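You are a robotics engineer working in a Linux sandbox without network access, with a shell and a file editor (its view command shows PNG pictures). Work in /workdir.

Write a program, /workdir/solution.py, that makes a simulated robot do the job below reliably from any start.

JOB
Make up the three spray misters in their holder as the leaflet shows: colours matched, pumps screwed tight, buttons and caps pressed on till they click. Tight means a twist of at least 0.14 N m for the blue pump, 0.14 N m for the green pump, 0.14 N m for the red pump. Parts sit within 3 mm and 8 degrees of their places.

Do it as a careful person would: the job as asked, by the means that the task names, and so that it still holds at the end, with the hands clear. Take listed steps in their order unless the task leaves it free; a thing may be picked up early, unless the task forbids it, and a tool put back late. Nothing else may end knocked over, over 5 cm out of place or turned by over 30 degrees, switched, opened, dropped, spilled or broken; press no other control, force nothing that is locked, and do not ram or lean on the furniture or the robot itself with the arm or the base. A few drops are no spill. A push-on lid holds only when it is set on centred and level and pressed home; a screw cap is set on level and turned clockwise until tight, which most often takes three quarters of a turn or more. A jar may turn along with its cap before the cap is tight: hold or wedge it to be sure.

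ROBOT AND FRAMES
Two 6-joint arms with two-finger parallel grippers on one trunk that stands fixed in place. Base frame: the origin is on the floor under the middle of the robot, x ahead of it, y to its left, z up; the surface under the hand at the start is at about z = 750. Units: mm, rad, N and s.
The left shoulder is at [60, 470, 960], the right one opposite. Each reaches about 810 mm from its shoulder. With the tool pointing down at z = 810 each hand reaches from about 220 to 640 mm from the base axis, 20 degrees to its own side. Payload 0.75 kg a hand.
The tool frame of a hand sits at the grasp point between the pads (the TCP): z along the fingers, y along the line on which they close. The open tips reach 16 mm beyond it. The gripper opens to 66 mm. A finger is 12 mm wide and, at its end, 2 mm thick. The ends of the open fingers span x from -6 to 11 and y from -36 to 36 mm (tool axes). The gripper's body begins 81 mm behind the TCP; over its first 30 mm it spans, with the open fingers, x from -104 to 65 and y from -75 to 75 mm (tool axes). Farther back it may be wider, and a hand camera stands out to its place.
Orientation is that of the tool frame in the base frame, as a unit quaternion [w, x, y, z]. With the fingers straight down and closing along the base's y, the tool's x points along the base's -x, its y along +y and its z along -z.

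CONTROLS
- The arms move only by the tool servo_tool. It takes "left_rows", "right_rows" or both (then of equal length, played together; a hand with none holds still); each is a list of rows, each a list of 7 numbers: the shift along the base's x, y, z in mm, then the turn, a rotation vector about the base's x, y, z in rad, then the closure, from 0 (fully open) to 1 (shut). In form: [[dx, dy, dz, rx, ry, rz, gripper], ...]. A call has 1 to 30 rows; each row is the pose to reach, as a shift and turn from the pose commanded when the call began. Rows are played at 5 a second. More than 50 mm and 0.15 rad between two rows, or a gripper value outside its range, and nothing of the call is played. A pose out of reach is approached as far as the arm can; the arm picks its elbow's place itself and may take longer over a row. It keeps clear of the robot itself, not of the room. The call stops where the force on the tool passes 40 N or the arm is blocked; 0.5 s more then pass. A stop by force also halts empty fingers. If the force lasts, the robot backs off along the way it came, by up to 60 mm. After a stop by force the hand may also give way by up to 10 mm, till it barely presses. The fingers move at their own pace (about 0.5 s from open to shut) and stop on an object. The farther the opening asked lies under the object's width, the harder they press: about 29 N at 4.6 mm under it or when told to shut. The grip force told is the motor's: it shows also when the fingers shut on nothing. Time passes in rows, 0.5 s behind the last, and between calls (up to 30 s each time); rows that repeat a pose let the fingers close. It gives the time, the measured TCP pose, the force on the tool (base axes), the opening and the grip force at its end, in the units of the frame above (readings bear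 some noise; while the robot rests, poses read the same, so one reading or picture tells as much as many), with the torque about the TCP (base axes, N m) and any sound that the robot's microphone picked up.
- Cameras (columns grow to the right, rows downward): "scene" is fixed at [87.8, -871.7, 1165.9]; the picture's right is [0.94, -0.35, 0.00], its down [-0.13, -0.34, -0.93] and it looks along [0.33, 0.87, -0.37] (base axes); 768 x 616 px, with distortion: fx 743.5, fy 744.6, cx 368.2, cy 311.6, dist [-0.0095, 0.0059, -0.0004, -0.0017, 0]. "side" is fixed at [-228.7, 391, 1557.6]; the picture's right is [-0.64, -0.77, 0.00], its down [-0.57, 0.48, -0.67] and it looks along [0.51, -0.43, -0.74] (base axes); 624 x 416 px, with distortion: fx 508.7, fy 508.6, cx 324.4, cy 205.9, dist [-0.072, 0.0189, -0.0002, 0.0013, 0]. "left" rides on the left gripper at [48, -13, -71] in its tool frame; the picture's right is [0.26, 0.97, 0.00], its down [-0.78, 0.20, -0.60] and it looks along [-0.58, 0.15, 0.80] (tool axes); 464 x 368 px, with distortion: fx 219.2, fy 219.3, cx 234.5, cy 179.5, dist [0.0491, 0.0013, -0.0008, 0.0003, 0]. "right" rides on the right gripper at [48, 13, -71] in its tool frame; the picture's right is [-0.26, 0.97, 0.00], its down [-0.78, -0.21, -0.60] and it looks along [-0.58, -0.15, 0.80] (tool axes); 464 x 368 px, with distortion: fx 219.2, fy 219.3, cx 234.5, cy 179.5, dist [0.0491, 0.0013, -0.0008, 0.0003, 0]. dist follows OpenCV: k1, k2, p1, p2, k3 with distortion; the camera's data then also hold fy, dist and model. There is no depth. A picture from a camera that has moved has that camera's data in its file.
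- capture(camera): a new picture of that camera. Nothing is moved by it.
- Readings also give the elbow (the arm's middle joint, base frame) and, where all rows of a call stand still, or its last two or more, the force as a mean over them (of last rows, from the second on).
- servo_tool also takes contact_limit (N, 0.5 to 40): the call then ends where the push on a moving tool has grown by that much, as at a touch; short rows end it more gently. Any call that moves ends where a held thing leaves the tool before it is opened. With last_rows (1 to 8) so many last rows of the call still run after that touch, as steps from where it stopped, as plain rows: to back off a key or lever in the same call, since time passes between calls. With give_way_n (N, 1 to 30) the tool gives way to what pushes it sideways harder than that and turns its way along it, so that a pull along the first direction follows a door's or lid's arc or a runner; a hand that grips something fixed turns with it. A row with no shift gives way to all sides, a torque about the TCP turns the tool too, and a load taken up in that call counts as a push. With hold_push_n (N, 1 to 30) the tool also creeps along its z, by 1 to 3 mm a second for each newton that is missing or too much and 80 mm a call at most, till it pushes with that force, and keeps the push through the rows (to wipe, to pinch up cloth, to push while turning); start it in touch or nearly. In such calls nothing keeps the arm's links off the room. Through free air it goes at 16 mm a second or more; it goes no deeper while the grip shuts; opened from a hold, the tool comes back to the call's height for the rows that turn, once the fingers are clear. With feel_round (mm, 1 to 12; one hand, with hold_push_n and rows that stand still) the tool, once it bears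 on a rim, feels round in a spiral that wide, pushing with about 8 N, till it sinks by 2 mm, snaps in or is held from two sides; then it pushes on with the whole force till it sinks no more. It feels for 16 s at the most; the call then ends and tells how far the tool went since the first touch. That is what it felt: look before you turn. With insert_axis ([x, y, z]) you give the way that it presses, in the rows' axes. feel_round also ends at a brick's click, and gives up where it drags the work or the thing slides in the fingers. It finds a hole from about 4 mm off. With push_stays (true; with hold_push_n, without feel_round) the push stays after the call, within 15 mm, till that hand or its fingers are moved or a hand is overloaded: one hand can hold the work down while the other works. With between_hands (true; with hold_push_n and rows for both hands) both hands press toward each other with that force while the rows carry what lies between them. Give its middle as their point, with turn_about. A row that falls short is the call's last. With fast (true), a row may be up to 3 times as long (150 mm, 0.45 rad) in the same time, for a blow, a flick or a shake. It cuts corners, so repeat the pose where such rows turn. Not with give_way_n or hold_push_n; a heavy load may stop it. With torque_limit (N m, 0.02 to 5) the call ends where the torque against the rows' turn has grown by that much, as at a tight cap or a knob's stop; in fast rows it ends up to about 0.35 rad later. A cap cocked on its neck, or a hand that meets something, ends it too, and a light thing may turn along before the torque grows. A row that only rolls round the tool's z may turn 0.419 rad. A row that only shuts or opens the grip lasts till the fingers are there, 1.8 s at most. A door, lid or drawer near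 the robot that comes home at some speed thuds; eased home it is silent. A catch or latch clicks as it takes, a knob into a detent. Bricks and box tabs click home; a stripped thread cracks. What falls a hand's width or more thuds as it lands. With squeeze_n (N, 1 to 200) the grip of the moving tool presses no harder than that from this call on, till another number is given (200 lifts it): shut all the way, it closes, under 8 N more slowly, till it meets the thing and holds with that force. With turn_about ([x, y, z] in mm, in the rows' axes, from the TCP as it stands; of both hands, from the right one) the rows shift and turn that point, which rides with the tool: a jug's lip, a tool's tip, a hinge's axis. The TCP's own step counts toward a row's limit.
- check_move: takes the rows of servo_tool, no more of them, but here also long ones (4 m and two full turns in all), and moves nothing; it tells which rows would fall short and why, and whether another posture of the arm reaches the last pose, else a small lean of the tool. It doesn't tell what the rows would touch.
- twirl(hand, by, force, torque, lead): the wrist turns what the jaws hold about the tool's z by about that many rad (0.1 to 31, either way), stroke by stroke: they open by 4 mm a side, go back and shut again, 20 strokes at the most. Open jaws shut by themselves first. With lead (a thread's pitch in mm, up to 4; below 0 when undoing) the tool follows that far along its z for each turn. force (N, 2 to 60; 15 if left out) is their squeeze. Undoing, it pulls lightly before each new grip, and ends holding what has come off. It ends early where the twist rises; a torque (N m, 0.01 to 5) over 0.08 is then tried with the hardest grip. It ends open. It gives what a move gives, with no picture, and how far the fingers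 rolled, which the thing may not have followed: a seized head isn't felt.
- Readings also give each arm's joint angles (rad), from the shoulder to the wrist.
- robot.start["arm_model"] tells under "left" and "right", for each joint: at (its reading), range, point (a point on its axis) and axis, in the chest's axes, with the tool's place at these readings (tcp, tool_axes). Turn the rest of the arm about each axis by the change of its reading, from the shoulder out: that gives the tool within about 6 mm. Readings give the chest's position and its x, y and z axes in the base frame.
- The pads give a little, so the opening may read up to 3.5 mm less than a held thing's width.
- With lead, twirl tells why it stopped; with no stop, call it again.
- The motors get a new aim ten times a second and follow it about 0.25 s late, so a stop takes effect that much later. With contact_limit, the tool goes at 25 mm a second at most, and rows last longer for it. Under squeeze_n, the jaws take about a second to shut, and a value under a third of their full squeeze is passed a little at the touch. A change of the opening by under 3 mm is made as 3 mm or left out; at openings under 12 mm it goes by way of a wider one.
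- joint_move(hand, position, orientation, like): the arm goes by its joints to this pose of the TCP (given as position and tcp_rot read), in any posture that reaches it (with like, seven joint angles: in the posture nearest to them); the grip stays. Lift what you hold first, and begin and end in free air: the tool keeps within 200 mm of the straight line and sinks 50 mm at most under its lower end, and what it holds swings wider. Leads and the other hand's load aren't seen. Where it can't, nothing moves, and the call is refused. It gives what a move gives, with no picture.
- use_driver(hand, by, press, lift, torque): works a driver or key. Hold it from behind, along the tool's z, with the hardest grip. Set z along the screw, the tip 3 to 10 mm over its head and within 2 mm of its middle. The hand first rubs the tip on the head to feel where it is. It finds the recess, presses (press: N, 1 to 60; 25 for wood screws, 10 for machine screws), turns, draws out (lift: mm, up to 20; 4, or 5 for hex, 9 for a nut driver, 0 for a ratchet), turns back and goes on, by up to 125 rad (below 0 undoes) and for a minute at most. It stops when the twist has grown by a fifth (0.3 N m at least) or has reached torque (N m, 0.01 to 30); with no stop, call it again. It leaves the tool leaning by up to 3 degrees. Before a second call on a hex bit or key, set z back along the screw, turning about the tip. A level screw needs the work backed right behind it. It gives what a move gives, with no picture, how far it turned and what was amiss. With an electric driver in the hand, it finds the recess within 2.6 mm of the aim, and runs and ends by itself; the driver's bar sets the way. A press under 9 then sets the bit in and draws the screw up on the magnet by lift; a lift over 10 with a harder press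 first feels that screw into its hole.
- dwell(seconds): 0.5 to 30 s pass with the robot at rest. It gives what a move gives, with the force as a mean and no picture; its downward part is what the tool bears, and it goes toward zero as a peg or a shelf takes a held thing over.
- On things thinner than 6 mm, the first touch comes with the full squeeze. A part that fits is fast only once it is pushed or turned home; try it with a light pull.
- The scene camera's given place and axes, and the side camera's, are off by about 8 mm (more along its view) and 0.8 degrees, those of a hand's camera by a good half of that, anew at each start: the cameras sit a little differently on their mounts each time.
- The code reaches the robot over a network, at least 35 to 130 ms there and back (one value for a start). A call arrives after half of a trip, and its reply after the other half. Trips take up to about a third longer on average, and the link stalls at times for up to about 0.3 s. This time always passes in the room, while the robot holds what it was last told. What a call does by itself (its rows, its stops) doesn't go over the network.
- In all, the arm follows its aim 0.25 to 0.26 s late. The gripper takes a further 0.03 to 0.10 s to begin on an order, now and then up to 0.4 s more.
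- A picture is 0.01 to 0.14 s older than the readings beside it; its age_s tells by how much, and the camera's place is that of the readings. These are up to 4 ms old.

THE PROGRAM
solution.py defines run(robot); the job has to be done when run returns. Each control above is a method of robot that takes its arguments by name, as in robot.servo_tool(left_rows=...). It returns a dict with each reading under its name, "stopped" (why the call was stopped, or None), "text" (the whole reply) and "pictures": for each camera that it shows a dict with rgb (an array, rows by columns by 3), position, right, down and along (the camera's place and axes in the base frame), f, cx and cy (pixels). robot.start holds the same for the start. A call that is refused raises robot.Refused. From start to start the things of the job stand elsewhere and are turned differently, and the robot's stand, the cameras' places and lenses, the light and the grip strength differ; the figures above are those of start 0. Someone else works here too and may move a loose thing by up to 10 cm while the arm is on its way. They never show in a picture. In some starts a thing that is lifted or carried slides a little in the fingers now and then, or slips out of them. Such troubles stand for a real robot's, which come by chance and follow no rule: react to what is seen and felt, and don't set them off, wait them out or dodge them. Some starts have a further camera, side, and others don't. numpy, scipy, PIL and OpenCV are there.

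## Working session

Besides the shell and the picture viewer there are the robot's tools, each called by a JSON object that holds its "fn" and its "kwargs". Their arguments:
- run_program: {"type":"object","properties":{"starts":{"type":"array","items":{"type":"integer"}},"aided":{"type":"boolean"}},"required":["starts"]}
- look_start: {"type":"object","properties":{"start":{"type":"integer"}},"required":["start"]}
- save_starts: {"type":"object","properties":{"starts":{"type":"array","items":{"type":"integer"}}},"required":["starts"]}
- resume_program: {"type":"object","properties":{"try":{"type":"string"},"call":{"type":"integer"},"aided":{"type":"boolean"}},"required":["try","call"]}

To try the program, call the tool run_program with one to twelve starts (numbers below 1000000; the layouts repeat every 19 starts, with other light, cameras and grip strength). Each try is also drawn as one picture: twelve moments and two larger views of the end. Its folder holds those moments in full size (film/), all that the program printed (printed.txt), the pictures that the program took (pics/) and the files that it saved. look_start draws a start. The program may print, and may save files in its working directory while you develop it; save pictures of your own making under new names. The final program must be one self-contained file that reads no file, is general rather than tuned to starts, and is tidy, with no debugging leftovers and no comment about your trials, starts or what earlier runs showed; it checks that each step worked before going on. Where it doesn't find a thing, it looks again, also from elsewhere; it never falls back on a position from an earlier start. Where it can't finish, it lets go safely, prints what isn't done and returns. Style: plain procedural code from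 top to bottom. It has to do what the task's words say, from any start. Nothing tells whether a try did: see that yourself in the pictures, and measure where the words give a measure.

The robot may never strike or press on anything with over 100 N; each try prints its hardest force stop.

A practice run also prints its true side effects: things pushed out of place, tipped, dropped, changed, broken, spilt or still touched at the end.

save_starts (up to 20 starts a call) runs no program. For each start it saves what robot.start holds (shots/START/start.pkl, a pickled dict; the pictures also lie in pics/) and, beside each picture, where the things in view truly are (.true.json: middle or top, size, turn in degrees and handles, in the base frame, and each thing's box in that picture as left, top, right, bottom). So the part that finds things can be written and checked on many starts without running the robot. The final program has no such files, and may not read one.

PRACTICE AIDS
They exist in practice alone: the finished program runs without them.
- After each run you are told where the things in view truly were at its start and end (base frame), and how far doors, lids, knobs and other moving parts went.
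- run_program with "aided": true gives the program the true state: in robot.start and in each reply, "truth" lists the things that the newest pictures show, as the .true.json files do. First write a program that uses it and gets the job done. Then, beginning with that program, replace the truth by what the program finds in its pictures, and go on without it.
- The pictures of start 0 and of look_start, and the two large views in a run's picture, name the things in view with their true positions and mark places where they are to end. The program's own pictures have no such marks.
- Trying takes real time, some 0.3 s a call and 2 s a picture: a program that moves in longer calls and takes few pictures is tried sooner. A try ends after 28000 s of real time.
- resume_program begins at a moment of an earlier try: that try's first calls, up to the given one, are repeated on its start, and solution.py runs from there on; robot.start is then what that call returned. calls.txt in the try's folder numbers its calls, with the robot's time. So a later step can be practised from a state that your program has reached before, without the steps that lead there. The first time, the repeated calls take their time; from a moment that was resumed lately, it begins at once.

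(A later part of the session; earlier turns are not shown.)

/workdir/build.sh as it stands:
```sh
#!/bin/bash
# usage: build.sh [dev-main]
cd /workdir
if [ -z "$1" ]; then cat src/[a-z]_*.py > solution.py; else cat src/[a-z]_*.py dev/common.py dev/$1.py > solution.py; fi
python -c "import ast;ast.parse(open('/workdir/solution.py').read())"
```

```bash
cd /workdir; cat src/g_ops.py
```

```text
# ---------------------------------------------------------------- choosing the hand's poses

GRIP_HEIGHT = dict(bottle=110., ring=8.6, tube=116., pump=10.5, button=11.5, cap=20.)
GRIP_WIDTH = dict(bottle=24., ring=35., tube=23., pump=29.4, button=13.6, cap=23.)
# The height of a part's foot in its bottle's frame, or a bottle's in the holder's.
SEAT = dict(bottle=12., ring=94., tube=7.5, pump=105.5, button=136., cap=124.5)
# Heights over the seat: where the part begins to go in, down to which it is led, and above which a stop is a miss.
ENTRY = dict(bottle=22., ring=26., tube=113., pump=17., button=7., cap=27.)
REST = dict(bottle=0., ring=1., tube=3., pump=4., button=1., cap=1.5)
STUCK = dict(bottle=9., ring=12., tube=24., pump=11., button=4., cap=5.5)
TORQUE, THREAD_PITCH = .25, 3.
ANY_TURN, HALF_TURNS = np.radians(np.arange(0, 360, 15)), np.array([0, np.pi])


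def gripper_points(gap):
    def box(x, y, z):
        return np.mgrid[x[0]:x[1]:complex(0, 2 + abs(x[1] - x[0]) // 12), y[0]:y[1]:complex(0, 2 + abs(y[1] - y[0]) // 12), z:z:1j].reshape(3, -1).T

    points = [box((-24, 24), (-75, 75), -81), box((35, 66), (-32, 32), -72), box((35, 66), (-32, 32), -92),
              box((-104, -50), (-24, 24), -88), box((-28, 28), (-30, 30), -135)]
    for side in -1, 1:
        for k in np.linspace(0, 1, 7):
            points.append(box((-2 - 22 * k, 8 + 16 * k), (side * gap / 2, side * (gap / 2 + 3 + 32 * k)), 16 - 68 * k))
    return np.vstack(points)


def clearance(world, points, but):
    """How near these points come to any known thing but those named."""
    least = 50.
    for thing in world.things:
        at = place_of(thing)
        if all(thing is not b for b in but) and root_of(thing).kind != 'hand' and np.linalg.norm(at[:2, 3] - points[0, :2]) < 350:
            p = apply(inv(at), points)
            for size, z0, z1 in solids(thing.kind):
                aside = np.hypot(p[:, 0], p[:, 1]) - size if np.isscalar(size) else (np.abs(p[:, :2]) - size).max(1)
                least = min(least, np.maximum(aside, p[:, 2] - z1).min())
    return least


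def swivel_of(hand, T):
    return wrapped(heading(T[:3, 1]) - np.pi / 2 - heading(T[:3, 3] - hand.shoulder))


def usable(world, hand, poses, lift, gap, but, margin=.18):
    """The indices of the poses that the hand reaches, also that far above, without meeting anything; the easiest first."""
    points = gripper_points(gap)
    room = [clearance(world, apply(T, points), but) for T in poses]
    for k in np.argsort([abs(swivel_of(hand, T)) + max(0, 14 - r) / 6 for T, r in zip(poses, room)]):
        if room[k] > 20 * margin and all(joints_for(hand, raised(poses[k], height), margin) is not None for height in (lift, 0)):
            yield k


def grip_point(thing):
    return apply(place_of(thing), GRIP_HEIGHT[thing.kind] * UP)


def grip_pose(part, azimuth, tilt):
    """A pump is taken on the axis that the wrist rolls about."""
    return hand_pose(grip_point(part), azimuth, tilt) @ pose([2.5 * (part.kind == 'pump'), 0, 0])


def seat_of(world, kind, colour):
    """What a part sits on, and its pose there."""
    if kind == 'bottle':
        return world.holder, pose([POCKET_X[colour], POCKET_Y, SEAT[kind]])
    return world.fitted['bottle', colour], pose(SEAT[kind] * UP)


def seat_place(world, kind, colour):
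    parent, local = seat_of(world, kind, colour)
    return place_of(parent) @ local


def stack_on(world, parent):
    return [] if parent is None or parent is world.holder else [parent] + [t for t in world.things if t.parent is parent]


def hover_of(kind):
    return ENTRY[kind] + (14. if kind == 'tube' else 24.)


def lift_of(part):
    return 105. if part.kind == 'tube' else 45.


def turn_at_seat(world, hand, kind, colour, grasp, margin=.18):
    """The turn on its seat with which a part, lying so in the hand, is best put there; None where there is none."""
    turns = HALF_TURNS if kind == 'bottle' else ANY_TURN
    poses = [seat_place(world, kind, colour) @ pose(R=rot(turn * UP)) @ inv(grasp) for turn in turns]
    but = stack_on(world, seat_of(world, kind, colour)[0])
    return next((turns[k] for k in usable(world, hand, poses, hover_of(kind) - 8, GRIP_WIDTH[kind] + 16, but, margin)), None)


def plan_grip(world, part, colour, tilts):
    """The hand, azimuth and least tilt with which a part can be taken and put on the seat of this colour, or None."""
    for tilt in np.radians(tilts):
        for hand in sorted(world.hands, key=lambda h: np.linalg.norm(grip_point(part) - h.shoulder)):
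            reach = max(np.linalg.norm((p - hand.shoulder)[:2]) for p in (grip_point(part), seat_place(world, part.kind, colour)[:3, 3]))
            if reach > 610 + 220 * np.sin(tilt):
                continue
            azimuths = ANY_TURN + heading(grip_point(part) - hand.shoulder)
            poses = [grip_pose(part, azimuth, tilt) for azimuth in azimuths]
            for k in usable(world, hand, poses, lift_of(part), GRIP_WIDTH[part.kind] + 20, [part] + stack_on(world, part.parent)):
                if turn_at_seat(world, hand, part.kind, colour, inv(poses[k]) @ place_of(part)) is not None:
                    return hand, azimuths[k], tilt
                if part.kind != 'bottle':
                    break
    return None


# ---------------------------------------------------------------- picking and placing

def lower(world, hand, goal, point, until=0., looks=(), longest=6., push=8.):
    """Steps down till this point of the hand is that high over its place in the pose goal(), looking at the given heights.

    It ends early at a click or where something bears the hand up with that push. Gives the height reached.
    """
    def height():
        return (apply(place_of(hand), point) - apply(goal(), point))[2]

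    looks, behind, clicks = list(looks), 0., world.clicks
    for count in range(60):
        if looks and height() < looks[0]:
            looks = [mark for mark in looks if mark < height() - 1]
            look(world, hand)
        here, left = place_of(hand), height() - until
        if left < .6 or world.clicks > clicks:
            break
        drop, turn = min(left, np.clip(.3 * left, 1.8, longest)), between(here, goal())[3:]
        turn = turn * (left > 10 and count % 2 and np.linalg.norm(turn) > .013)
        miss = apply(goal(), point) - apply(here, point)
        step(world, hand, miss, -drop, turn, here[:3, :3] @ point)
        went = left + until - height()
        behind = max(0, behind + .85 * drop - went)
        trace(world, hand, miss, drop, went, behind)
        if behind > 12 + push or hand.force[2] > push and went < .5 * drop:
            break
    return height()


def lift(world, hand, height):
    """Goes straight up, in steps that keep the held part on its line."""
    start, point = place_of(hand), (hand.held.T[:3, 3] + PAD) / 2
    move(world, hand, raised(start, 4), 3.)
    for count in range(30):
        here = place_of(hand)
        miss, turn = apply(raised(start, height), point) - apply(here, point), between(here, start)[3:]
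        if miss[2] < 3:
            break
        step(world, hand, miss, min(miss[2], 5 + 3 * count, 14), turn * (count % 2 and np.linalg.norm(turn) > .013), here[:3, :3] @ point)


def take_in_hand(world, hand, part):
    """The closed fingers have centred the part and lined it up; the rest of its pose in the hand is as last seen."""
    part.home = part.parent, part.T
    T = inv(place_of(hand)) @ place_of(part)
    axis, grip = T[:3, 2], apply(T, GRIP_HEIGHT[part.kind] * UP)
    R = rot(np.cross(axis, unit(axis * [1, 0, 1]))) @ T[:3, :3]
    reset(world, part, pose(grip * [1, 0, 1] - R[:, 2] * GRIP_HEIGHT[part.kind], R), [1., .5, 1., .01, .02, .05], hand)
    hand.held = part


def pick(world, hand, part, azimuth, tilt):
    def goal():
        return grip_pose(part, azimuth, tilt)

    if part.parent is None:
        loosen(world, part, SLID_ON_TOP * [1, 1, 0, 0, 0, .5])
    hits = part.hits
    view_from(world, hand, raised(goal(), 45))
    if not seen(part):
        move(world, hand, raised(goal(), 30))
        look(world, hand)
    if part.hits == hits:
        lose_track(world, part, 'it is not where it was')
    hand.closure = max(0., 1 - (GRIP_WIDTH[part.kind] + 20) / OPEN)
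    if lower(world, hand, goal, PAD, looks=[26, 6], longest=8.) > 4:
        raise Setback('something is in the way of the hand')
    set_fingers(world, hand, 0, 9. if part.kind == 'tube' else 200.)
    D('gap', hand.gap)
    if abs(hand.gap - GRIP_WIDTH[part.kind] + 1.5) > 4.5:
        set_fingers(world, hand, GRIP_WIDTH[part.kind] + 20)
        lose_track(world, part, 'the fingers have missed it')
    guided = part.kind == 'tube' or part.parent is not None
    take_in_hand(world, hand, part)
    if guided:
        lift(world, hand, lift_of(part))
    else:
        look(world, hand)
        move(world, hand, raised(place_of(hand), 25), 8.)
    look(world, hand)


def let_go(world, hand, parent, T, spread):
    part, hand.held = hand.held, None
    reset(world, part, T, spread, parent)
    set_fingers(world, hand, GRIP_WIDTH[part.kind] + 16)
    move(world, hand, raised(place_of(hand), 35), 12.)
    look(world, hand)


def put(world, hand, colour):
    """Leads the held part onto the seat of this colour, presses it home if it is a button or a cap, and lets go."""
    part, kind = hand.held, hand.held.kind
    parent, local = seat_of(world, kind, colour)
    turn = next((t for margin in (.15, .06) if (t := turn_at_seat(world, hand, kind, colour, part.T, margin)) is not None), None)
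    if turn is None:
        put_back(world, hand)
        raise Setback('its seat is out of reach with this grip')
    local = local @ pose(R=rot(turn * UP))

    def goal():
        return place_of(parent) @ pose([*aside, 0]) @ local @ inv(part.T)

    aside, entry, clicks = (0., 0.), ENTRY[kind], world.clicks
    if parent is not world.holder:
        loosen(world, parent, [.3, .3, 0, .003, .003, .01])
    view = view_from(world, hand, raised(goal(), hover_of(kind)))
    if not (seen(parent) or seen(world.holder)) and (parent.support is not None or world.holder.support is not None):
        if not spot_holder(world, view):
            find_holder(world)
        raise Setback('the holder has been moved')
    for aside in (0., 0.), (0., 0.), (.8, 0.), (-.4, .7), (-.4, -.7):
        height = lower(world, hand, goal, part.T[:3, 3], entry + 1, [entry + 14, entry + 5])
        if height < entry + 3:
            height = lower(world, hand, goal, part.T[:3, 3], REST[kind], [entry + 2] + [14.] * (kind == 'cap'), 8. if kind == 'tube' else 3.)
        D('LOWERED', nm(part), round(height, 1), hand.force)
        if kind in ('button', 'cap') and height < STUCK[kind] and world.clicks == clicks:
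            height = lower(world, hand, goal, part.T[:3, 3], -8., longest=2., push=28.)
            D('PRESSED', round(height, 1), hand.force)
        if world.clicks > clicks if kind in ('button', 'cap') else height < STUCK[kind]:
            part.clicked = world.clicks > clicks
            ease(world, hand)
            let_go(world, hand, parent, raised(local, 5. * (kind == 'pump')), [.5, .5, 2.5, .02, .02, .03])
            return
        lift(world, hand, entry + 18 - height)
        look(world, hand)
    raise Setback('it does not go onto its seat')


def ease(world, hand):
    """Takes the push off, so that the hand does not plunge when it opens."""
    for _ in range(8):
        if hand.force[2] > 5:
            step(world, hand, np.zeros(3), min(hand.force[2] / 2.5, 6), np.zeros(3), PAD)


def put_back(world, hand):
    part = hand.held
    parent, T = part.home

    def goal():
        return place_of(parent) @ T @ inv(part.T)

    view_from(world, hand, raised(goal(), lift_of(part)))
    lower(world, hand, goal, part.T[:3, 3], .5)
    let_go(world, hand, parent, T, [2., 2., 1., .01, .01, .05])


def screw_tight(world, pump):
    """Turns the pump, a stretch at a time and centred anew for each, till it has twice borne the torque."""
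    for hand in sorted(world.hands, key=lambda h: np.linalg.norm(grip_point(pump) - h.shoulder) + 150 * h.parked):
        azimuths = ANY_TURN + heading(grip_point(pump) - hand.shoulder)
        k = next(usable(world, hand, [grip_pose(pump, a, 0.) for a in azimuths], 15., 45., stack_on(world, pump.parent), .12), None)
        if k is not None:
            break
    else:
        raise Setback('no hand reaches it upright')

    def goal():
        return grip_pose(pump, azimuths[k], 0.)

    if hand.parked or np.linalg.norm((place_of(hand) - goal())[:2, 3]) > 15:
        view_from(world, hand, raised(goal(), 45))
    tight = 0
    for _ in range(9):
        hand.closure = 1 - 46 / OPEN
        move(world, hand, raised(goal(), 18))
        look(world, hand)
        if lower(world, hand, goal, PAD, looks=[6]) > 4:
            raise Setback('something is in the way of the hand')
        reply = after_call(world, world.robot.twirl(hand=hand.name, by=5., force=15., torque=TORQUE, lead=THREAD_PITCH))
        resync(hand)
        loosen(world, pump, [0, 0, 2., 0, 0, 0])
        look(world, hand)
        why = reply['stopped'] or ''
        borne = re.search(r'about ([\d.]+) N m', why)
        firm = 'torque asked for' in why or borne is not None and float(borne.group(1)) > TORQUE * .8
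        tight = tight + 1 if firm and pump.T[2, 3] < SEAT['pump'] + 1.5 else 0
        D('TWIRL', extra(reply)[:120], pump.T[:3, 3], (place_of(hand) - goal())[:3, 3], tight)
        if tight == 2:
            move(world, hand, raised(goal(), 35))
            look(world, hand)
            return
    raise Setback('it does not get tight')
```

```bash
cd /workdir; cat src/h_holder.py src/i_job.py; cat dev/common.py
```

```text
# ---------------------------------------------------------------- bringing the holder within reach

UPRIGHT_REACH, EASY_REACH, RELAY_REACH, OVERHANG = 572., 612., 650., 25.


def free_table(world):
    """How far each point of the grid is from anything that lies on the table, and where the table's front edge is."""
    shades = np.sort(np.nan_to_num(world.shades, nan=-1.), 0)
    count = (shades >= 0).sum(0)
    shade = np.take_along_axis(shades, (len(shades) - 1 - count // 3)[None], 0)[0]
    free = cv2.morphologyEx((shade > 128).astype(np.uint8), cv2.MORPH_CLOSE, np.ones((2, 2), np.uint8)) > 0
    edge = np.percentile(GRID[free[:, 40:-40].argmax(0), 0, 0], 30)
    free |= (np.abs(apply(inv(place_of(world.holder)), GRID)[..., :2]) < np.add(HOLDER_SIZE[:2], 24) / 2).all(-1) & (count < 3) | world.first_spot
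    free |= GRID[..., 0] < edge + 10
    return 5 * cv2.distanceTransform(free.astype(np.uint8), cv2.DIST_L2, 5), edge


def spread_out(places, points):
    """Points of the holder's frame on the table, for each of many places given as x, y and turn."""
    c, s = np.cos(places[:, 2:]), np.sin(places[:, 2:])
    return np.stack([places[:, :1] + c * points[:, 0] - s * points[:, 1], places[:, 1:2] + s * points[:, 0] + c * points[:, 1]], -1)


def reach_cost(world, places):
    """How awkward the work is with the holder at each place; under 100 it is easy enough."""
    pockets = spread_out(places, np.array([(x, POCKET_Y) for x in POCKET_X.values()]))
    spans = {hand.name: np.linalg.norm(pockets - hand.shoulder[:2], axis=-1) for hand in world.hands}
    bottler, topper = (spans[nearest_hand(world, np.mean(world.homes[kind], 0)).name] for kind in ('bottle', 'pump'))
    beyond = [np.minimum(*spans.values()).max(1) - UPRIGHT_REACH, topper.max(1) - EASY_REACH, bottler.min(1) - RELAY_REACH]
    cost = sum(100 * (b > 0) + 2 * np.maximum(b + 12, 0) * weight for b, weight in zip(beyond, (2, 1, 1)))
    return cost + .2 * np.maximum(topper.max(1) - 570, 0) + 8 * (bottler > RELAY_REACH).sum(1).clip(0, 1)


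def holder_grips(world):
    """The tool's poses in the holder's frame and their widths: on a bottle, or on the wall behind an empty pocket."""
    for colour in GREEN, BLUE, RED:
        filled = any(abs(t.T[0, 3] - POCKET_X[colour]) < 30 for t in known(world, 'bottle') if t.parent is world.holder)
        y, z, width = (POCKET_Y, 84., 38.) if filled else (37.5, 28., 25.)
        for azimuth in HALF_TURNS:
            yield hand_pose([POCKET_X[colour], y, z], azimuth), width


def plan_drag(world):
    """A better place for the holder, with a free way to it and a hand and grip for it; None where it does well enough."""
    T = place_of(world.holder)
    here = np.array([*T[:2, 3], heading(T[:3, 0])])
    now = reach_cost(world, here[None])[0]
    if now < 100:
        return None
    room, edge = free_table(world)
    rim = np.vstack(rectangle(np.zeros(3), HOLDER_SIZE[:2], 1, GREY, 12.))[:, :2]

    def on_table(places):
        points = spread_out(places, rim)
        at = ((points - GRID[0, 0, :2]) / 5)[..., ::-1]
        return np.concatenate([sample(room, some).min(1) for some in np.array_split(at, len(at) // 30000 + 1)]), points[..., 0].min(1), points[..., 0].max(1)

    moves = np.mgrid[-222:31:6., -168:169:12., -1.5:1.51:.1].reshape(3, -1).T
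    gap, front, back = on_table(here + moves)
    gap_now, front_now, back_now = on_table(here[None])
    cost = reach_cost(world, here + moves) + .05 * np.hypot(*moves.T[:2]) + 10 * np.abs(moves[:, 2]) + .6 * np.maximum(edge - front, 0)
    cost[(gap < 9) | (front < edge - OVERHANG) | (back > back_now)] = np.inf
    for k in [k for k in np.argsort(cost)[:400] if cost[k] < now - 25]:
        places = here + moves[k] * np.linspace(0, 1, 9)[:, None]
        gaps, fronts, backs = on_table(places)
        if gaps.min() < min(gap_now[0] - 2, 6) or fronts.min() < edge - 2 * OVERHANG or backs.max() > back_now + 10:
            continue
        way = [pose([x, y, TABLE], rot(turn * UP)) for x, y, turn in places]
        for grip, width in holder_grips(world):
            for hand in (h for h in world.hands if h.held is None):
                swivels = np.unwrap([swivel_of(hand, A @ grip) for A in way])
                but = [t for t in world.things if root_of(t) is world.holder]
                if np.abs(swivels).max() < 2.4 and all(list(usable(world, hand, [A @ grip], 50., width + 20, but)) for A in way[::4]):
                    D('DRAG', hand.name, here, moves[k], round(now), round(cost[k]), 'edge', edge, grip[:3, 3])
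                    return hand, grip, width, way
    return None


def bring_holder(world):
    holder = world.holder
    for _ in range(4):
        plan = plan_drag(world)
        if plan is None:
            return
        hand, grip, width, way = plan

        def goal():
            return place_of(holder) @ grip

        view_from(world, hand, raised(goal(), 60))
        if not seen(holder):
            find_holder(world)
            continue
        hand.closure = 1 - (width + 20) / OPEN
        if lower(world, hand, goal, PAD, looks=[35], longest=8.) > 5:
            raise Setback('something is in the way of the hand')
        set_fingers(world, hand, 0)
        held = inv(place_of(holder)) @ place_of(hand)
        if abs(hand.gap - width + 1.5) < 5:
            follow(world, hand, paced(hand, [q for q in joints_along(hand, [raised(A, 1.) @ held for A in way[1:]]) if q is not None], 10.))
            now = place_of(hand) @ inv(held)
            reset(world, holder, pose([*now[:2, 3], TABLE], rot(heading(now[:3, 0]) * UP)), [4., 4., 0, 0, 0, .04], None)
        D('DRAGGED', hand.gap, place_of(holder)[:3, 3], np.degrees(heading(place_of(holder)[:3, 0])), hand.force)
        set_fingers(world, hand, width + 16)
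        move(world, hand, raised(place_of(hand), 60), 12.)
        look(world, hand)
        if not seen(holder):
            find_holder(world)
        D('HOLDER', place_of(holder)[:3, 3], np.degrees(heading(place_of(holder)[:3, 0])), true_of('holder', np.zeros(3)))


# ---------------------------------------------------------------- the job

STEPS = ('bottle', 'ring', 'tube', 'pump', 'button', 'cap')


def off_seat(world, part, colour):
    """How far a part lies to the side of this seat and above it."""
    shift = apply(inv(seat_place(world, part.kind, colour)), place_of(part)[:3, 3])
    return np.hypot(*shift[:2]), shift[2]


def carry(world, part, colour, tilts):
    plan = plan_grip(world, part, colour, tilts)
    if plan is not None:
        D('plan', nm(part), colour, plan[0].name, np.degrees(plan[1:]))
        pick(world, plan[0], part, *plan[1:])
        put(world, plan[0], colour)
    return plan is not None


def bring(world, part, colour):
    """Takes a part to its seat. A far seat is reached by way of a free nearer one, from which the other hand takes over."""
    if carry(world, part, colour, (0, 10, 20)):
        return
    if part.kind in ('bottle', 'ring') and part.parent is None:
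        for other in COLOURS:
            if other != colour and (part.kind, other) not in world.fitted and carry(world, part, other, (0, 10, 20)):
                break
    if not carry(world, part, colour, (0, 10, 20, 30, 40)):
        raise Setback('it is out of reach')


def check_seated(world, part, colour):
    """Looks at a part till it has been seen on its seat."""
    poses = search_poses(world, [grip_point(part)])
    for _ in range(3):
        if not seen(part):
            view_from(world, *next(poses))
    if not seen(part):
        lose_track(world, part, 'it is not to be seen on its seat')
    aside, above = off_seat(world, part, colour)
    D('SEATED', nm(part), round(aside, 1), round(above, 1), true_of(part.kind, place_of(part)[:3, 3]))
    if not is_seated(world, part, colour):
        raise Setback('it sits askew')


def is_seated(world, part, colour):
    aside, above = off_seat(world, part, colour)
    return aside < 3 and above < (8. if part.kind == 'pump' else 4.) and (part.clicked or part.kind not in ('button', 'cap'))


def look_on_seats(world, kind, colour):
    """A part that was lost over a free seat may have dropped onto it."""
    for other in COLOURS:
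        parent, local = seat_of(world, kind, other)
        spot = seat_place(world, kind, other)[:3, 3]
        if (kind, other) not in world.fitted and np.linalg.norm((spot - world.hint)[:2]) < 30:
            view = view_from(world, *next(search_poses(world, [spot])))
            for height in 0., 5., ENTRY[kind] if kind != 'tube' else 16.:
                part = new_thing(world, kind, colour if kind in COLOURED else None, raised(local, height), [.7, .7, 2.5, .03, .03, .03], parent)
                observe(world, view, part)
                if seen(part):
                    return
                forget(world, part)


def fit(world, kind, colour):
    hand = next((hand for hand in world.hands if hand.held is not None), None)
    if hand is not None:
        part = hand.held
        put(world, hand, colour)
    else:
        if world.hint is not None:
            look_on_seats(world, kind, colour)
        bring_holder(world)
        done = [id(t) for t in world.fitted.values()]
        begun = [t for t in known(world, kind, colour if kind in COLOURED else None) if t.parent is not None and id(t) not in done]
        part = begun[0] if begun else loose_part(world, kind, colour)
        if not is_seated(world, part, colour):
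            bring(world, part, colour)
    check_seated(world, part, colour)
    if kind == 'pump':
        screw_tight(world, part)
    parent, local = seat_of(world, kind, colour)
    if kind != 'bottle':
        reset(world, part, local, [.3, .3, .5, .005, .005, 0], parent)
    world.fitted[kind, colour], world.hint = part, None


def back_off(world):
    for hand in world.hands:
        if not hand.parked:
            if hand.held is None:
                set_fingers(world, hand, min(OPEN, hand.gap + 12))
            move(world, hand, raised(place_of(hand), max(0, min(50, 1000 - place_of(hand)[2, 3]))), 10.)


def persist(world, name, action, *arguments):
    """Tries a step till it works, backing off after each setback."""
    for attempt in range(7):
        try:
            if attempt:
                back_off(world)
            return action(world, *arguments)
        except (Setback, world.robot.Refused) as setback:
            print(f'{name}: {setback}')
            D('SETBACK', name, setback)
    raise Setback(f'gave up at the {name}')


def take_stock(world):
    left, right = world.hands
    survey(world, right, ['holder', 'pump', 'tube', 'button', 'cap'])
    add_rack(world)
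    survey(world, left, ['holder', 'ring', 'bottle'])
    if not all(known(world, kind) for kind in ('holder', 'bottle', 'pump')):
        raise Setback('the holder or the trays are not to be seen')
    world.holder = known(world, 'holder')[0]
    world.first_spot = (np.abs(apply(inv(place_of(world.holder)), GRID)[..., :2]) < np.add(HOLDER_SIZE[:2], 16) / 2).all(-1)
    world.homes = {kind: [place_of(t)[:3, 3] for t in known(world, kind)] for kind in STEPS}


def new_world(robot):
    world = Record(robot=robot, reply=robot.start, cov=np.zeros((0, 0)), things=[], spare=[], shades=[],
                   holder=None, homes={}, fitted={}, hint=None, clicks=0)
    world.hands = [new_hand(world, name) for name in ('left', 'right')]
    return world


def work(world):
    if world.holder is None:
        persist(world, 'survey', take_stock)
        checkpoint(world, 'survey')
    persist(world, 'holder', bring_holder)
    for kind in STEPS:
        source = nearest_hand(world, np.mean(world.homes[kind] or world.homes['pump'], 0))
        for colour in sorted(COLOURS, key=lambda c: -np.linalg.norm(seat_place(world, 'bottle', c)[:3, 3] - source.shoulder)):
            if (kind, colour) not in world.fitted:
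                checkpoint(world, f'{kind}{colour}')
                persist(world, f'{COLOURS[colour]} {kind}', fit, kind, colour)


def run(robot):
    world = new_world(robot)
    try:
        work(world)
    except Setback as setback:
        print(setback)
    for hand in world.hands:
        try:
            if hand.held is not None:
                put_back(world, hand)
            hand.closure = 0.
            park(world, hand)
        except (Setback, robot.Refused) as setback:
            print(f'{hand.name} hand: {setback}')
    missing = [f'{COLOURS[colour]} {kind}' for kind in STEPS for colour in COLOURS if (kind, colour) not in world.fitted]
    print('Not done: ' + ', '.join(missing) if missing else 'The three misters are made up.')
# ---- dev harness
import pickle, sys, time, os, traceback
np.set_printoptions(precision=1, suppress=True, linewidth=220)
DEV = Record(n=0, pics=0, log=None, truth=None, draw=True, steps=False)
def D(*a):
    print(f'[{DEV.n}]', *a, file=DEV.log, flush=True)
class Proxy:
    def __init__(s, r): s.r = r; s.start = r.start; s.Refused = r.Refused
    def __getattr__(s, k):
        def f(**kw):
            DEV.n += 1
            o = getattr(s.r, k)(**kw)
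            if o.get('stopped'): D('STOPPED', k, o['stopped'], '|', ' '.join(l for l in o['text'].split('\n') if ': [' not in l and 'finger_gap' not in l and 'gripper_force' not in l))
            elif 'sound' in o['text'] or 'heard' in o['text']: D('SOUND', [l for l in o['text'].split('\n') if 'sound' in l or 'heard' in l])
            if k == 'capture' and 'truth' in o: DEV.truth = o['truth']['things'] if isinstance(o['truth'], dict) else o['truth']
            return o
        return f
def nm(t): return t.kind[:3] + ('' if t.colour is None else 'RGB'[t.colour])
_look = look
def look(world, hand):
    v = _look(world, hand)
    near = sorted(world.things, key=lambda t: np.linalg.norm(grip_point(t) - place_of(hand)[:3, 3]) if t.kind in DRUMS else 90)
    D('look', hand.name[0], place_of(hand)[:3, 3], ' '.join(f'{nm(t)}:{t.support:.2f}' for t in near[:7] if t.support is not None),
      '' if hand.held is None else f'gap {hand.gap} held p={apply(hand.held.T, GRIP_HEIGHT[hand.held.kind] * UP)} ax={np.degrees(hand.held.T[:2, 2])}')
    if DEV.draw: cv2.imwrite(f'o{DEV.n:04d}.jpg', overlay(world, v), [1, 80])
    return v
def checkpoint(world, name):
    r = world.robot; world.robot = None
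    pickle.dump((world, DEV.n), open(f'ck_{name}.pkl', 'wb')); world.robot = r
    D('CHECKPOINT', name)
def restore(robot, path):
    world, DEV.n = pickle.load(open(path, 'rb')); world.robot = Proxy(robot)
    return world
def fresh(robot): return _new_world(Proxy(robot))
def true_of(kind, near):
    c = [t for t in DEV.truth or [] if t['name'].endswith(kind)]
    if not c: return None
    t = min(c, key=lambda t: np.linalg.norm(np.array(t['centre'][:2]) - near[:2]))
    return t['centre'], t['yaw'], t['tilt'], t['foot_top_z']
_run = run; _new_world = new_world
def run(robot):
    global new_world
    DEV.log = open('log.txt', 'w'); t = time.time()
    new_world = lambda r: restore(robot, RESUME) if RESUME else _new_world(Proxy(robot))
    try: (main if 'main' in globals() else _run)(robot)
    except Exception: D(traceback.format_exc()); print(traceback.format_exc()[-600:])
    print('calls', DEV.n, 'real', round(time.time() - t))
RESUME = None
def overlay(w,v,s=2,things=None):
    im=cv2.resize((255*(v.rgb[:,:,::-1]/255)**.7).astype('uint8'),None,fx=s,fy=s,interpolation=cv2.INTER_CUBIC)
    for c in cv2.findContours((v.blind>0).astype('uint8'),cv2.RETR_LIST,cv2.CHAIN_APPROX_SIMPLE)[0]: cv2.polylines(im,[c*s],True,(200,100,0),1)
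    for t in things or w.things:
        if t.kind=='rack':continue
        T=place_of(t);E,sh=visible_edges(w,v,t.kind,t.colour,T,t)
        if len(E)==0:continue
        u,n,g=in_picture(v.hand.lens,inv(camera_of(v.hand))@T,E);off,cl=find_edges(v.image,u,n,E[:,9],2)
        for a,o,ww in zip(u,off,cl): cv2.circle(im,tuple(np.round((a+.5)*s-.5).astype(int).tolist()),1,(0,255,255) if ww>.25 and abs(o)<.9 else (255,0,255),-1)
        if t.support is not None: cv2.putText(im,f'{t.support:.2f}',tuple((u.max(0)*s).astype(int).tolist()),0,.4,(0,255,0),1)
    return im
def trace(world, hand, miss, drop, went, behind):
    if DEV.steps or behind > 9: D('   step', miss, f'drop {drop:.1f} went {went:.1f} behind {behind:.1f} F', hand.force)
def extra(o): return ' '.join(l for l in o['text'].split('\n') if ': [' not in l and 'finger_gap' not in l and 'gripper_force' not in l)
_fit_mount = fit_mount; _survey = survey
_take = take_picture
def survey(world, hand, kinds):
    global take_picture
    rec = []
    def take_picture(w, h):
        v = _take(w, h); rec.append(({k: x for k, x in w.reply.items()}, v.rgb)); return v
    try: _survey(world, hand, kinds)
    finally: take_picture = _take
    pickle.dump((world.robot.start, rec), open(f'survey_{hand.name}.pkl', 'wb'))
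    D('FOUND', ' '.join(f'{nm(t)}{place_of(t)[:2, 3].round().astype(int).tolist()}{t.hits}/{t.misses}'.replace(' ', '') for t in world.things))
```

```bash
cd /workdir; ./build.sh full; cat dev/full.py; ls runs
```

```text
002_start0
003_start0
004_start0
004_start12
004_start5
005_start0
005_start19
006_start9
007_start9
008_start9
009_start9
010_start3
011_start9
012_start9
013_start9
014_start10
014_start13
```

{"fn": "run_program", "kwargs": {"starts": [13,10,8], "aided": true}}

```text
start 13: the program ran to its end; ended at 1679 s after 1101 calls; force stops 1, the hardest at 40 N; side effects: none; picture: runs/015_start13/film.png
truly, at the start (base frame, mm): bottle holder middle [474.0, 96.0, 767.0], turned -105.0 degrees; blue bottle middle [533.0, 335.0, 814.0], turned -82.0 degrees; blue neck ring middle [434.0, 412.0, 758.0], turned -90.0 degrees; dip tube middle [525.0, -174.0, 818.0], turned -88.0 degrees; green bottle middle [534.0, 487.0, 814.0], turned -96.0 degrees; green neck ring middle [433.0, 342.0, 758.0], turned -90.0 degrees; dip tube middle [527.0, -234.0, 818.0], turned -88.0 degrees; red bottle middle [534.0, 411.0, 814.0], turned -87.0 degrees; red neck ring middle [434.0, 482.0, 758.0], turned -90.0 degrees; dip tube middle [529.0, -294.0, 818.0], turned -88.0 degrees; blue pump middle [469.0, -166.0, 772.0], turned -88.0 degrees; spray button middle [421.0, -168.0, 761.0], turned -88.0 degrees; dust cap middle [378.0, -191.0, 769.0], turned -88.0 degrees; green pump middle [474.0, -306.0, 772.0], turned -88.0 degrees; spray button middle [423.0, -228.0, 761.0], turned -88.0 degrees; dust cap middle [380.0, -251.0, 769.0], turned -88.0 degrees
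truly, at the end (base frame, mm): bottle holder middle [297.0, 53.0, 767.0], turned -83.0 degrees; blue bottle middle [290.0, 154.0, 822.0], turned -83.0 degrees; blue neck ring middle [291.0, 153.0, 860.0], turned -130.0 degrees; dip tube middle [303.0, 54.0, 827.0], turned -43.0 degrees; green bottle middle [302.0, 55.0, 822.0], turned -84.0 degrees; green neck ring middle [302.0, 55.0, 860.0], turned 71.0 degrees; dip tube middle [313.0, -46.0, 827.0], turned -48.0 degrees; red bottle middle [313.0, -46.0, 822.0], turned -85.0 degrees; red neck ring middle [313.0, -45.0, 860.0], turned -174.0 degrees; dip tube middle [291.0, 153.0, 827.0], turned -35.0 degrees; blue pump middle [290.0, 154.0, 886.0], turned -19.0 degrees; spray button middle [330.0, 72.0, 791.0], turned 9.0 degrees; dust cap middle [377.0, -193.0, 769.0], turned -88.0 degrees; green pump middle [302.0, 55.0, 886.0], turned -39.0 degrees; spray button middle [290.0, 154.0, 905.0], turned -73.0 degrees; dust cap middle [379.0, -253.0, 769.0], turned -88.0 degrees
blue button: it has left the fingers
red button: it is out of reach
red button: it is out of reach
red button: it is out of reach
red button: it is out of reach
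red button: it is out of reach
red button: it is out of reach
red button: it is out of reach
gave up at the red button
Not done: red button, red cap, green cap, blue cap
calls 1101 real 1935

start 10: the program ran to its end; ended at 1422 s after 1028 calls; force stops 5, the hardest at 51 N; side effects: none; picture: runs/015_start10/film.png
truly, at the start (base frame, mm): bottle holder middle [295.0, -125.0, 767.0], turned -81.0 degrees; blue bottle middle [355.0, 109.0, 814.0], turned -82.0 degrees; blue neck ring middle [255.0, 185.0, 758.0], turned -90.0 degrees; dip tube middle [397.0, -429.0, 818.0], turned -91.0 degrees; green bottle middle [355.0, 261.0, 814.0], turned -96.0 degrees; green neck ring middle [255.0, 115.0, 758.0], turned -90.0 degrees; dip tube middle [396.0, -489.0, 818.0], turned -91.0 degrees; red bottle middle [355.0, 185.0, 814.0], turned -87.0 degrees; red neck ring middle [255.0, 255.0, 758.0], turned -90.0 degrees; dip tube middle [396.0, -549.0, 818.0], turned -91.0 degrees; blue pump middle [342.0, -418.0, 772.0], turned -91.0 degrees; spray button middle [294.0, -418.0, 761.0], turned -91.0 degrees; dust cap middle [250.0, -439.0, 769.0], turned -91.0 degrees; green pump middle [341.0, -558.0, 772.0], turned -91.0 degrees; spray button middle [293.0, -478.0, 761.0], turned -91.0 degrees; dust cap middle [249.0, -499.0, 769.0], turned -91.0 degrees
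truly, at the end (base frame, mm): bottle holder middle [295.0, -125.0, 767.0], turned -81.0 degrees; blue bottle middle [285.0, -24.0, 822.0], turned -81.0 degrees; blue neck ring middle [285.0, -24.0, 860.0], turned -106.0 degrees; dip tube middle [285.0, -24.0, 827.0], turned -36.0 degrees; green bottle middle [300.0, -124.0, 822.0], turned -82.0 degrees; green neck ring middle [300.0, -124.0, 860.0], turned -99.0 degrees; dip tube middle [300.0, -124.0, 827.0], turned -6.0 degrees; red bottle middle [314.0, -223.0, 822.0], turned -81.0 degrees; red neck ring middle [315.0, -222.0, 860.0], turned -121.0 degrees; dip tube middle [315.0, -223.0, 827.0], turned -18.0 degrees; blue pump middle [285.0, -24.0, 886.0], turned -3.0 degrees; spray button middle [285.0, -24.0, 905.0], turned -32.0 degrees; dust cap middle [250.0, -439.0, 769.0], turned -91.0 degrees; green pump middle [300.0, -124.0, 886.0], turned -28.0 degrees; spray button middle [294.0, -478.0, 761.0], turned -91.0 degrees; dust cap middle [249.0, -499.0, 769.0], turned -91.0 degrees
blue ring: it is not where it was
blue button: the holder has been moved
red button: it is not where it was
red button: stopped in row 13 (right hand): the force on the tool passed its limit at 48 N (the readings are from after the stop); the commanded pose is now the measured one
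red button: it is not where it was
red button: stopped in row 13 (right hand): the force on the tool passed its limit at 47 N (the readings are from after the stop); the commanded pose is now the measured one
red button: stopped in row 9 (right hand): the force on the tool passed its limit at 48 N (the readings are from after the stop); the commanded pose is now the measured one
red button: stopped in row 9 (right hand): the force on the tool passed its limit at 51 N (the readings are from after the stop); the commanded pose is now the measured one
red button: stopped in row 9 (right hand): the force on the tool passed its limit at 50 N (the readings are from after the stop); the commanded pose is now the measured one
gave up at the red button
Not done: red button, red cap, green cap, blue cap
calls 1028 real 1585

start 8: the program ran to its end; ended at 830 s after 756 calls; force stops 0; side effects: none; picture: runs/015_start8/film.png
truly, at the start (base frame, mm): bottle holder middle [489.0, 45.0, 767.0], turned -8.0 degrees; blue bottle middle [549.0, 298.0, 814.0], turned -80.0 degrees; blue neck ring middle [446.0, 370.0, 758.0], turned -88.0 degrees; dip tube middle [585.0, -195.0, 818.0], turned -86.0 degrees; green bottle middle [543.0, 450.0, 814.0], turned -94.0 degrees; green neck ring middle [449.0, 300.0, 758.0], turned -88.0 degrees; dip tube middle [589.0, -255.0, 818.0], turned -86.0 degrees; red bottle middle [546.0, 374.0, 814.0], turned -85.0 degrees; red neck ring middle [443.0, 440.0, 758.0], turned -88.0 degrees; dip tube middle [594.0, -315.0, 818.0], turned -86.0 degrees; blue pump middle [529.0, -189.0, 772.0], turned -86.0 degrees; spray button middle [481.0, -193.0, 761.0], turned -86.0 degrees; dust cap middle [439.0, -218.0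, 769.0], turned -86.0 degrees; green pump middle [540.0, -329.0, 772.0], turned -86.0 degrees; spray button middle [486.0, -253.0, 761.0], turned -86.0 degrees; dust cap middle [443.0, -278.0, 769.0], turned -86.0 degrees
truly, at the end (base frame, mm): bottle holder middle [410.0, -50.0, 767.0], turned -60.0 degrees; blue bottle middle [363.0, 39.0, 822.0], turned -60.0 degrees; blue neck ring middle [363.0, 38.0, 860.0], turned -123.0 degrees; dip tube middle [415.0, -47.0, 827.0], turned -57.0 degrees; green bottle middle [414.0, -48.0, 822.0], turned 121.0 degrees; green neck ring middle [415.0, -48.0, 860.0], turned -120.0 degrees; dip tube middle [363.0, 39.0, 827.0], turned -5.0 degrees; red bottle middle [465.0, -134.0, 822.0], turned -59.0 degrees; red neck ring middle [466.0, -134.0, 860.0], turned -153.0 degrees; dip tube middle [465.0, -133.0, 827.0], turned -26.0 degrees; blue pump middle [508.0, -241.0, 772.0], turned -74.0 degrees; spray button middle [462.0, -255.0, 761.0], turned -73.0 degrees; dust cap middle [425.0, -290.0, 769.0], turned -74.0 degrees; green pump middle [548.0, -377.0, 772.0], turned -73.0 degrees; spray button middle [478.0, -313.0, 761.0], turned -73.0 degrees; dust cap middle [442.0, -348.0, 769.0], turned -73.0 degrees
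holder: something is in the way of the hand
holder: stopped in row 8 (left hand): the held thing left the tool; the commanded pose is now the measured one
blue tube: it is not where it was
blue tube: it is not where it was
red tube: the fingers have missed it
blue pump: it is out of reach
blue pump: it is out of reach
blue pump: it is out of reach
blue pump: it is out of reach
blue pump: it is out of reach
blue pump: it is out of reach
blue pump: it is out of reach
gave up at the blue pump
Not done: red pump, green pump, blue pump, red button, green button, blue button, red cap, green cap, blue cap
calls 756 real 964
```

```bash
cd /workdir; grep -v -e " look " -e CHECKP -e "  step" runs/015_start13/log.txt | cut -c1-260
```

```text
[11] FOUND hol[476,99]4/0 pumG[473,-304]8/0 pumB[470,-163]8/0 pumR[471,-233]5/0 but[421,-164]2/0 but[424,-285]4/0 but[422,-225]3/0 cap[380,-308]4/0 cap[379,-247]3/0 tub[530,-292]1/0 cap[377,-187]2/0 tub[526,-233]1/0 tub[525,-172]2/0
[22] FOUND hol[476,96]10/0 pumG[472,-307]8/0 pumB[469,-166]12/0 pumR[470,-236]7/0 but[420,-167]6/0 but[423,-288]6/0 but[422,-227]5/0 cap[379,-311]4/0 cap[378,-250]3/0 tub[529,-295]1/0 cap[376,-190]2/0 tub[525,-236]3/0 tub[523,-175]4/0 rac[527,-232]0/0 rinG[439
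[22] DRAG left [475.7  96.5  -1.9] [-192.   -48.     0.3] 849 263 edge 255.0 [-97.   37.5  38. ]
[38] DRAGGED 25.2 [296.3  55.9 750. ] -86.36067419554583 [ 8.4 -4.1 -6.7]
[43] HOLDER [296.7  56.2 750. ] -84.15545487649324 ([297.0, 53.0, 767.0], -83.0, 0, [750.0, 784.0])
[43] plan botR 0 left [-6.9  0. ]
[57] gap 20.7
[79] LOWERED botR 0.4 [ 4.4 -9.5  7.2]
[83] SEATED botR 0.9 2.8 ([314.0, -46.0, 822.0], -83.0, 0, [762.0, 882.0])
[83] plan botG 1 left [2. 0.]
[98] gap 20.7
[124] LOWERED botG 0.7 [ 1.8 -3.6  8.1]
[128] SEATED botG 0.9 2.9 ([303.0, 53.0, 822.0], -83.0, 0, [762.0, 882.0])
[128] plan botB 2 left [-15.7   0. ]
[143] gap 20.4
[170] LOWERED botB 0.5 [ 0.2 -1.3  8. ]
[174] SEATED botB 0.5 2.4 ([290.0, 154.0, 822.0], -85.0, 0, [762.0, 882.0])
[174] plan rinR 0 left [2.2 0. ]
[189] gap 34.3
[215] LOWERED rinR 22.3 [-0.8  3.5  8.1]
[232] LOWERED rinR 22.5 [ 4.1 -8.7  8.6]
[254] LOWERED rinR 18.8 [ 2.3 -6.  10.1]
[276] LOWERED rinR 22.0 [ 0.6 -0.1  8.8]
[300] LOWERED rinR -2.5 [ 5.9 -9.2  6.4]
[304] SEATED rinR 1.0 0.2 ([313.0, -45.0, 860.0], -173.0, 0, [856.0, 865.0])
[304] plan rinG 1 left [-18.4   0. ]
[319] gap 33.7
[338] LOWERED rinG 24.3 [-1.4  2.4  8.4]
[366] LOWERED rinG 1.5 [-0.6  0.3  3.6]
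[369] SEATED rinG 0.2 1.5 ([302.0, 53.0, 860.0], -134.0, 0, [856.0, 865.0])
[369] plan rinB 2 left [-8.4  0. ]
[384] gap 34.0
[413] LOWERED rinB 1.5 [ 0.  -1.   3.8]
[416] SEATED rinB 0.4 0.5 ([290.0, 153.0, 860.0], -129.0, 0, [856.0, 865.0])
[416] plan tub 2 right [20.2 40. ]
[432] gap 20.2
[464] LOWERED tub 2.3 [-2.  -3.7  1.8]
[467] SEATED tub 0.1 0.4 ([291.0, 153.0, 827.0], -41.0, 0, [770.0, 885.0])
[467] plan tub 1 right [32.4 20. ]
[482] gap 20.2
[520] LOWERED tub 2.0 [1.8 1.7 2.1]
[523] SEATED tub 0.0 2.1 ([302.0, 54.0, 827.0], -47.0, 0, [770.0, 885.0])
[523] plan tub 0 right [26.8  0. ]
[538] gap 20.2
[581] LOWERED tub 2.2 [0.4 0.2 1.3]
[584] SEATED tub 0.0 2.1 ([313.0, -46.0, 827.0], -55.0, 0, [770.0, 885.0])
[584] plan pumB 2 right [366.7  30. ]
[600] gap 28.2
[621] LOWERED pumB 5.1 [3.7 9.7 8.3]
[625] SEATED pumB 0.0 5.3 ([290.0, 153.0, 892.0], -20.0, 0, [874.0, 911.0])
[641] TWIRL t: 752.7 fingers rolled: 4.992 strokes: 3 [  0.1   0.1 108.9] [-3.7  3.1 -0. ] 0
[653] TWIRL t: 785.5 fingers rolled: 4.992 strokes: 3 [ -0.1   0.1 106.1] [ 0.5 -2.9  1.4] 0
[666] STOPPED twirl the twist at the wrist rose to the torque asked for | t: 827.2 fingers rolled: 3.246 strokes: 4 stopped: the twist at the wrist rose to the torque asked for
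[667] TWIRL t: 827.2 fingers rolled: 3.246 strokes: 4 stopped: the twist at the wrist rose to the torque asked for [ -0.1   0.2 105.5] [-1.2  0.5  2.8] 1
[682] STOPPED twirl the twist at the wrist rose to the torque asked for | t: 864.1 fingers rolled: 1.134 strokes: 3 stopped: the twist at the wrist rose to the torque asked for
[683] TWIRL t: 864.1 fingers rolled: 1.134 strokes: 3 stopped: the twist at the wrist rose to the torque asked for [ -0.1   0.2 104.8] [ 1.2 -2.5 -0.8] 2
[685] plan pumG 1 right [21.6  0. ]
[699] gap 27.7
[713] LOWERED pumG 14.5 [5.8 9.6 8.1]
[731] LOWERED pumG 5.7 [3.9 9.6 9.2]
[735] SEATED pumG 0.3 6.9 ([302.0, 54.0, 892.0], -39.0, 0, [874.0, 911.0])
[746] TWIRL t: 991.2 fingers rolled: 4.992 strokes: 3 [  0.    0.4 108.9] [  3.2  -5.  -13.2] 0
[752] STOPPED twirl the arm has no room for the strokes | t: 1031.4 fingers rolled: 2.81 strokes: 5 stopped: the arm has no room for the strokes
[753] TWIRL t: 1031.4 fingers rolled: 2.81 strokes: 5 stopped: the arm has no room for the strokes [  0.1   0.4 108.6] [ 0.   1.7 -1. ] 0
[769] TWIRL t: 1128.7 fingers rolled: 4.66 strokes: 6 [  0.    0.4 106.4] [  3.4  -4.3 -21.4] 0
[775] STOPPED twirl the arm has no room for the strokes | t: 1165.7 fingers rolled: 2.705 strokes: 5 stopped: the arm has no room for the strokes
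[776] TWIRL t: 1165.7 fingers rolled: 2.705 strokes: 5 stopped: the arm has no room for the strokes [  0.1   0.3 107.7] [  0.3   3.1 -18.2] 0
[787] STOPPED twirl the twist at the wrist rose to the torque asked for | t: 1212.0 fingers rolled: 1.222 strokes: 3 stopped: the twist at the wrist rose to the torque asked for
[788] TWIRL t: 1212.0 fingers rolled: 1.222 strokes: 3 stopped: the twist at the wrist rose to the torque asked for [ -0.    0.4 105.1] [0.9 0.4 7. ] 1
[797] STOPPED twirl the twist at the wrist rose to the torque asked for | t: 1240.2 fingers rolled: 0.873 strokes: 2 stopped: the twist at the wrist rose to the torque asked for
[798] TWIRL t: 1240.2 fingers rolled: 0.873 strokes: 2 stopped: the twist at the wrist rose to the torque asked for [ -0.    0.3 104.6] [-0.8  1.2  0.7] 2
[800] plan pumR 0 right [359.8   0. ]
[815] gap 28.4
[837] LOWERED pumR 4.3 [1.3 2.7 5.3]
[841] SEATED pumR 0.2 6.0 ([302.0, 53.0, 886.0], -40.0, 0, [868.0, 905.0])
[854] TWIRL t: 1318.1 fingers rolled: 4.992 strokes: 3 [ -0.1   0.1 107.5] [0.9 0.7 2.7] 0
[869] TWIRL t: 1361.8 fingers rolled: 4.992 strokes: 4 [ -0.1   0.1 104.7] [ 0.3 -2.2  0.4] 0
[883] STOPPED twirl the twist at the wrist rose to the torque asked for | t: 1395.0 fingers rolled: 2.147 strokes: 3 stopped: the twist at the wrist rose to the torque asked for
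[884] TWIRL t: 1395.0 fingers rolled: 2.147 strokes: 3 stopped: the twist at the wrist rose to the torque asked for [ -0.1   0.1 103.8] [-1.1 -1.2  1. ] 1
[899] STOPPED twirl the twist at the wrist rose to the torque asked for | t: 1437.9 fingers rolled: 1.082 strokes: 3 stopped: the twist at the wrist rose to the torque asked for
[900] TWIRL t: 1437.9 fingers rolled: 1.082 strokes: 3 stopped: the twist at the wrist rose to the torque asked for [ -0.1   0.1 104. ] [-4.5  3.1 -0.7] 2
[902] plan but 2 right [40.1 30. ]
[917] gap 12.2
[924] LOWERED but -1.0 [0.8 2.6 5.5]
[950] STOPPED servo_tool stopped in row 2 (right hand): the force on the tool passed its limit at 40 N (the readings are from after the stop); the commanded pose is now the measured one | t: 1493.7 heard: thud stops so far: 1, the hardest at 40 N stopped in ro
[950] SETBACK blue button it has left the fingers
[955] plan but 2 right [48.7 30. ]
[970] gap 12.8
[995] LOWERED but 6.8 [2.6 9.9 8.6]
[1003] LOWERED but 32.8 [0.3 2.6 2.1]
[1016] LOWERED but 1.2 [ 3.5 11.6  3.5]
[1022] SOUND ['heard: snap']
[1022] PRESSED -0.4 [ 2.3 10.1  7.7]
[1026] SEATED but 0.7 -0.5 ([290.0, 154.0, 905.0], -73.0, 0, [898.0, 913.0])
[1026] plan but 1 right [356.8  10. ]
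[1041] gap 13.3
[1060] LOWERED but 1.4 [ 4.1 10.5  1.3]
[1068] SOUND ['heard: snap']
[1068] PRESSED -0.9 [1.5 6.5 9.1]
[1072] SEATED but 0.9 -0.3 ([330.0, 72.0, 791.0], 9.0, 180, [784.0, 799.0])
[1087] SETBACK red button it is out of reach
[1089] SETBACK red button it is out of reach
[1091] SETBACK red button it is out of reach
[1093] SETBACK red button it is out of reach
[1095] SETBACK red button it is out of reach
[1097] SETBACK red button it is out of reach
[1099] SETBACK red button it is out of reach
```

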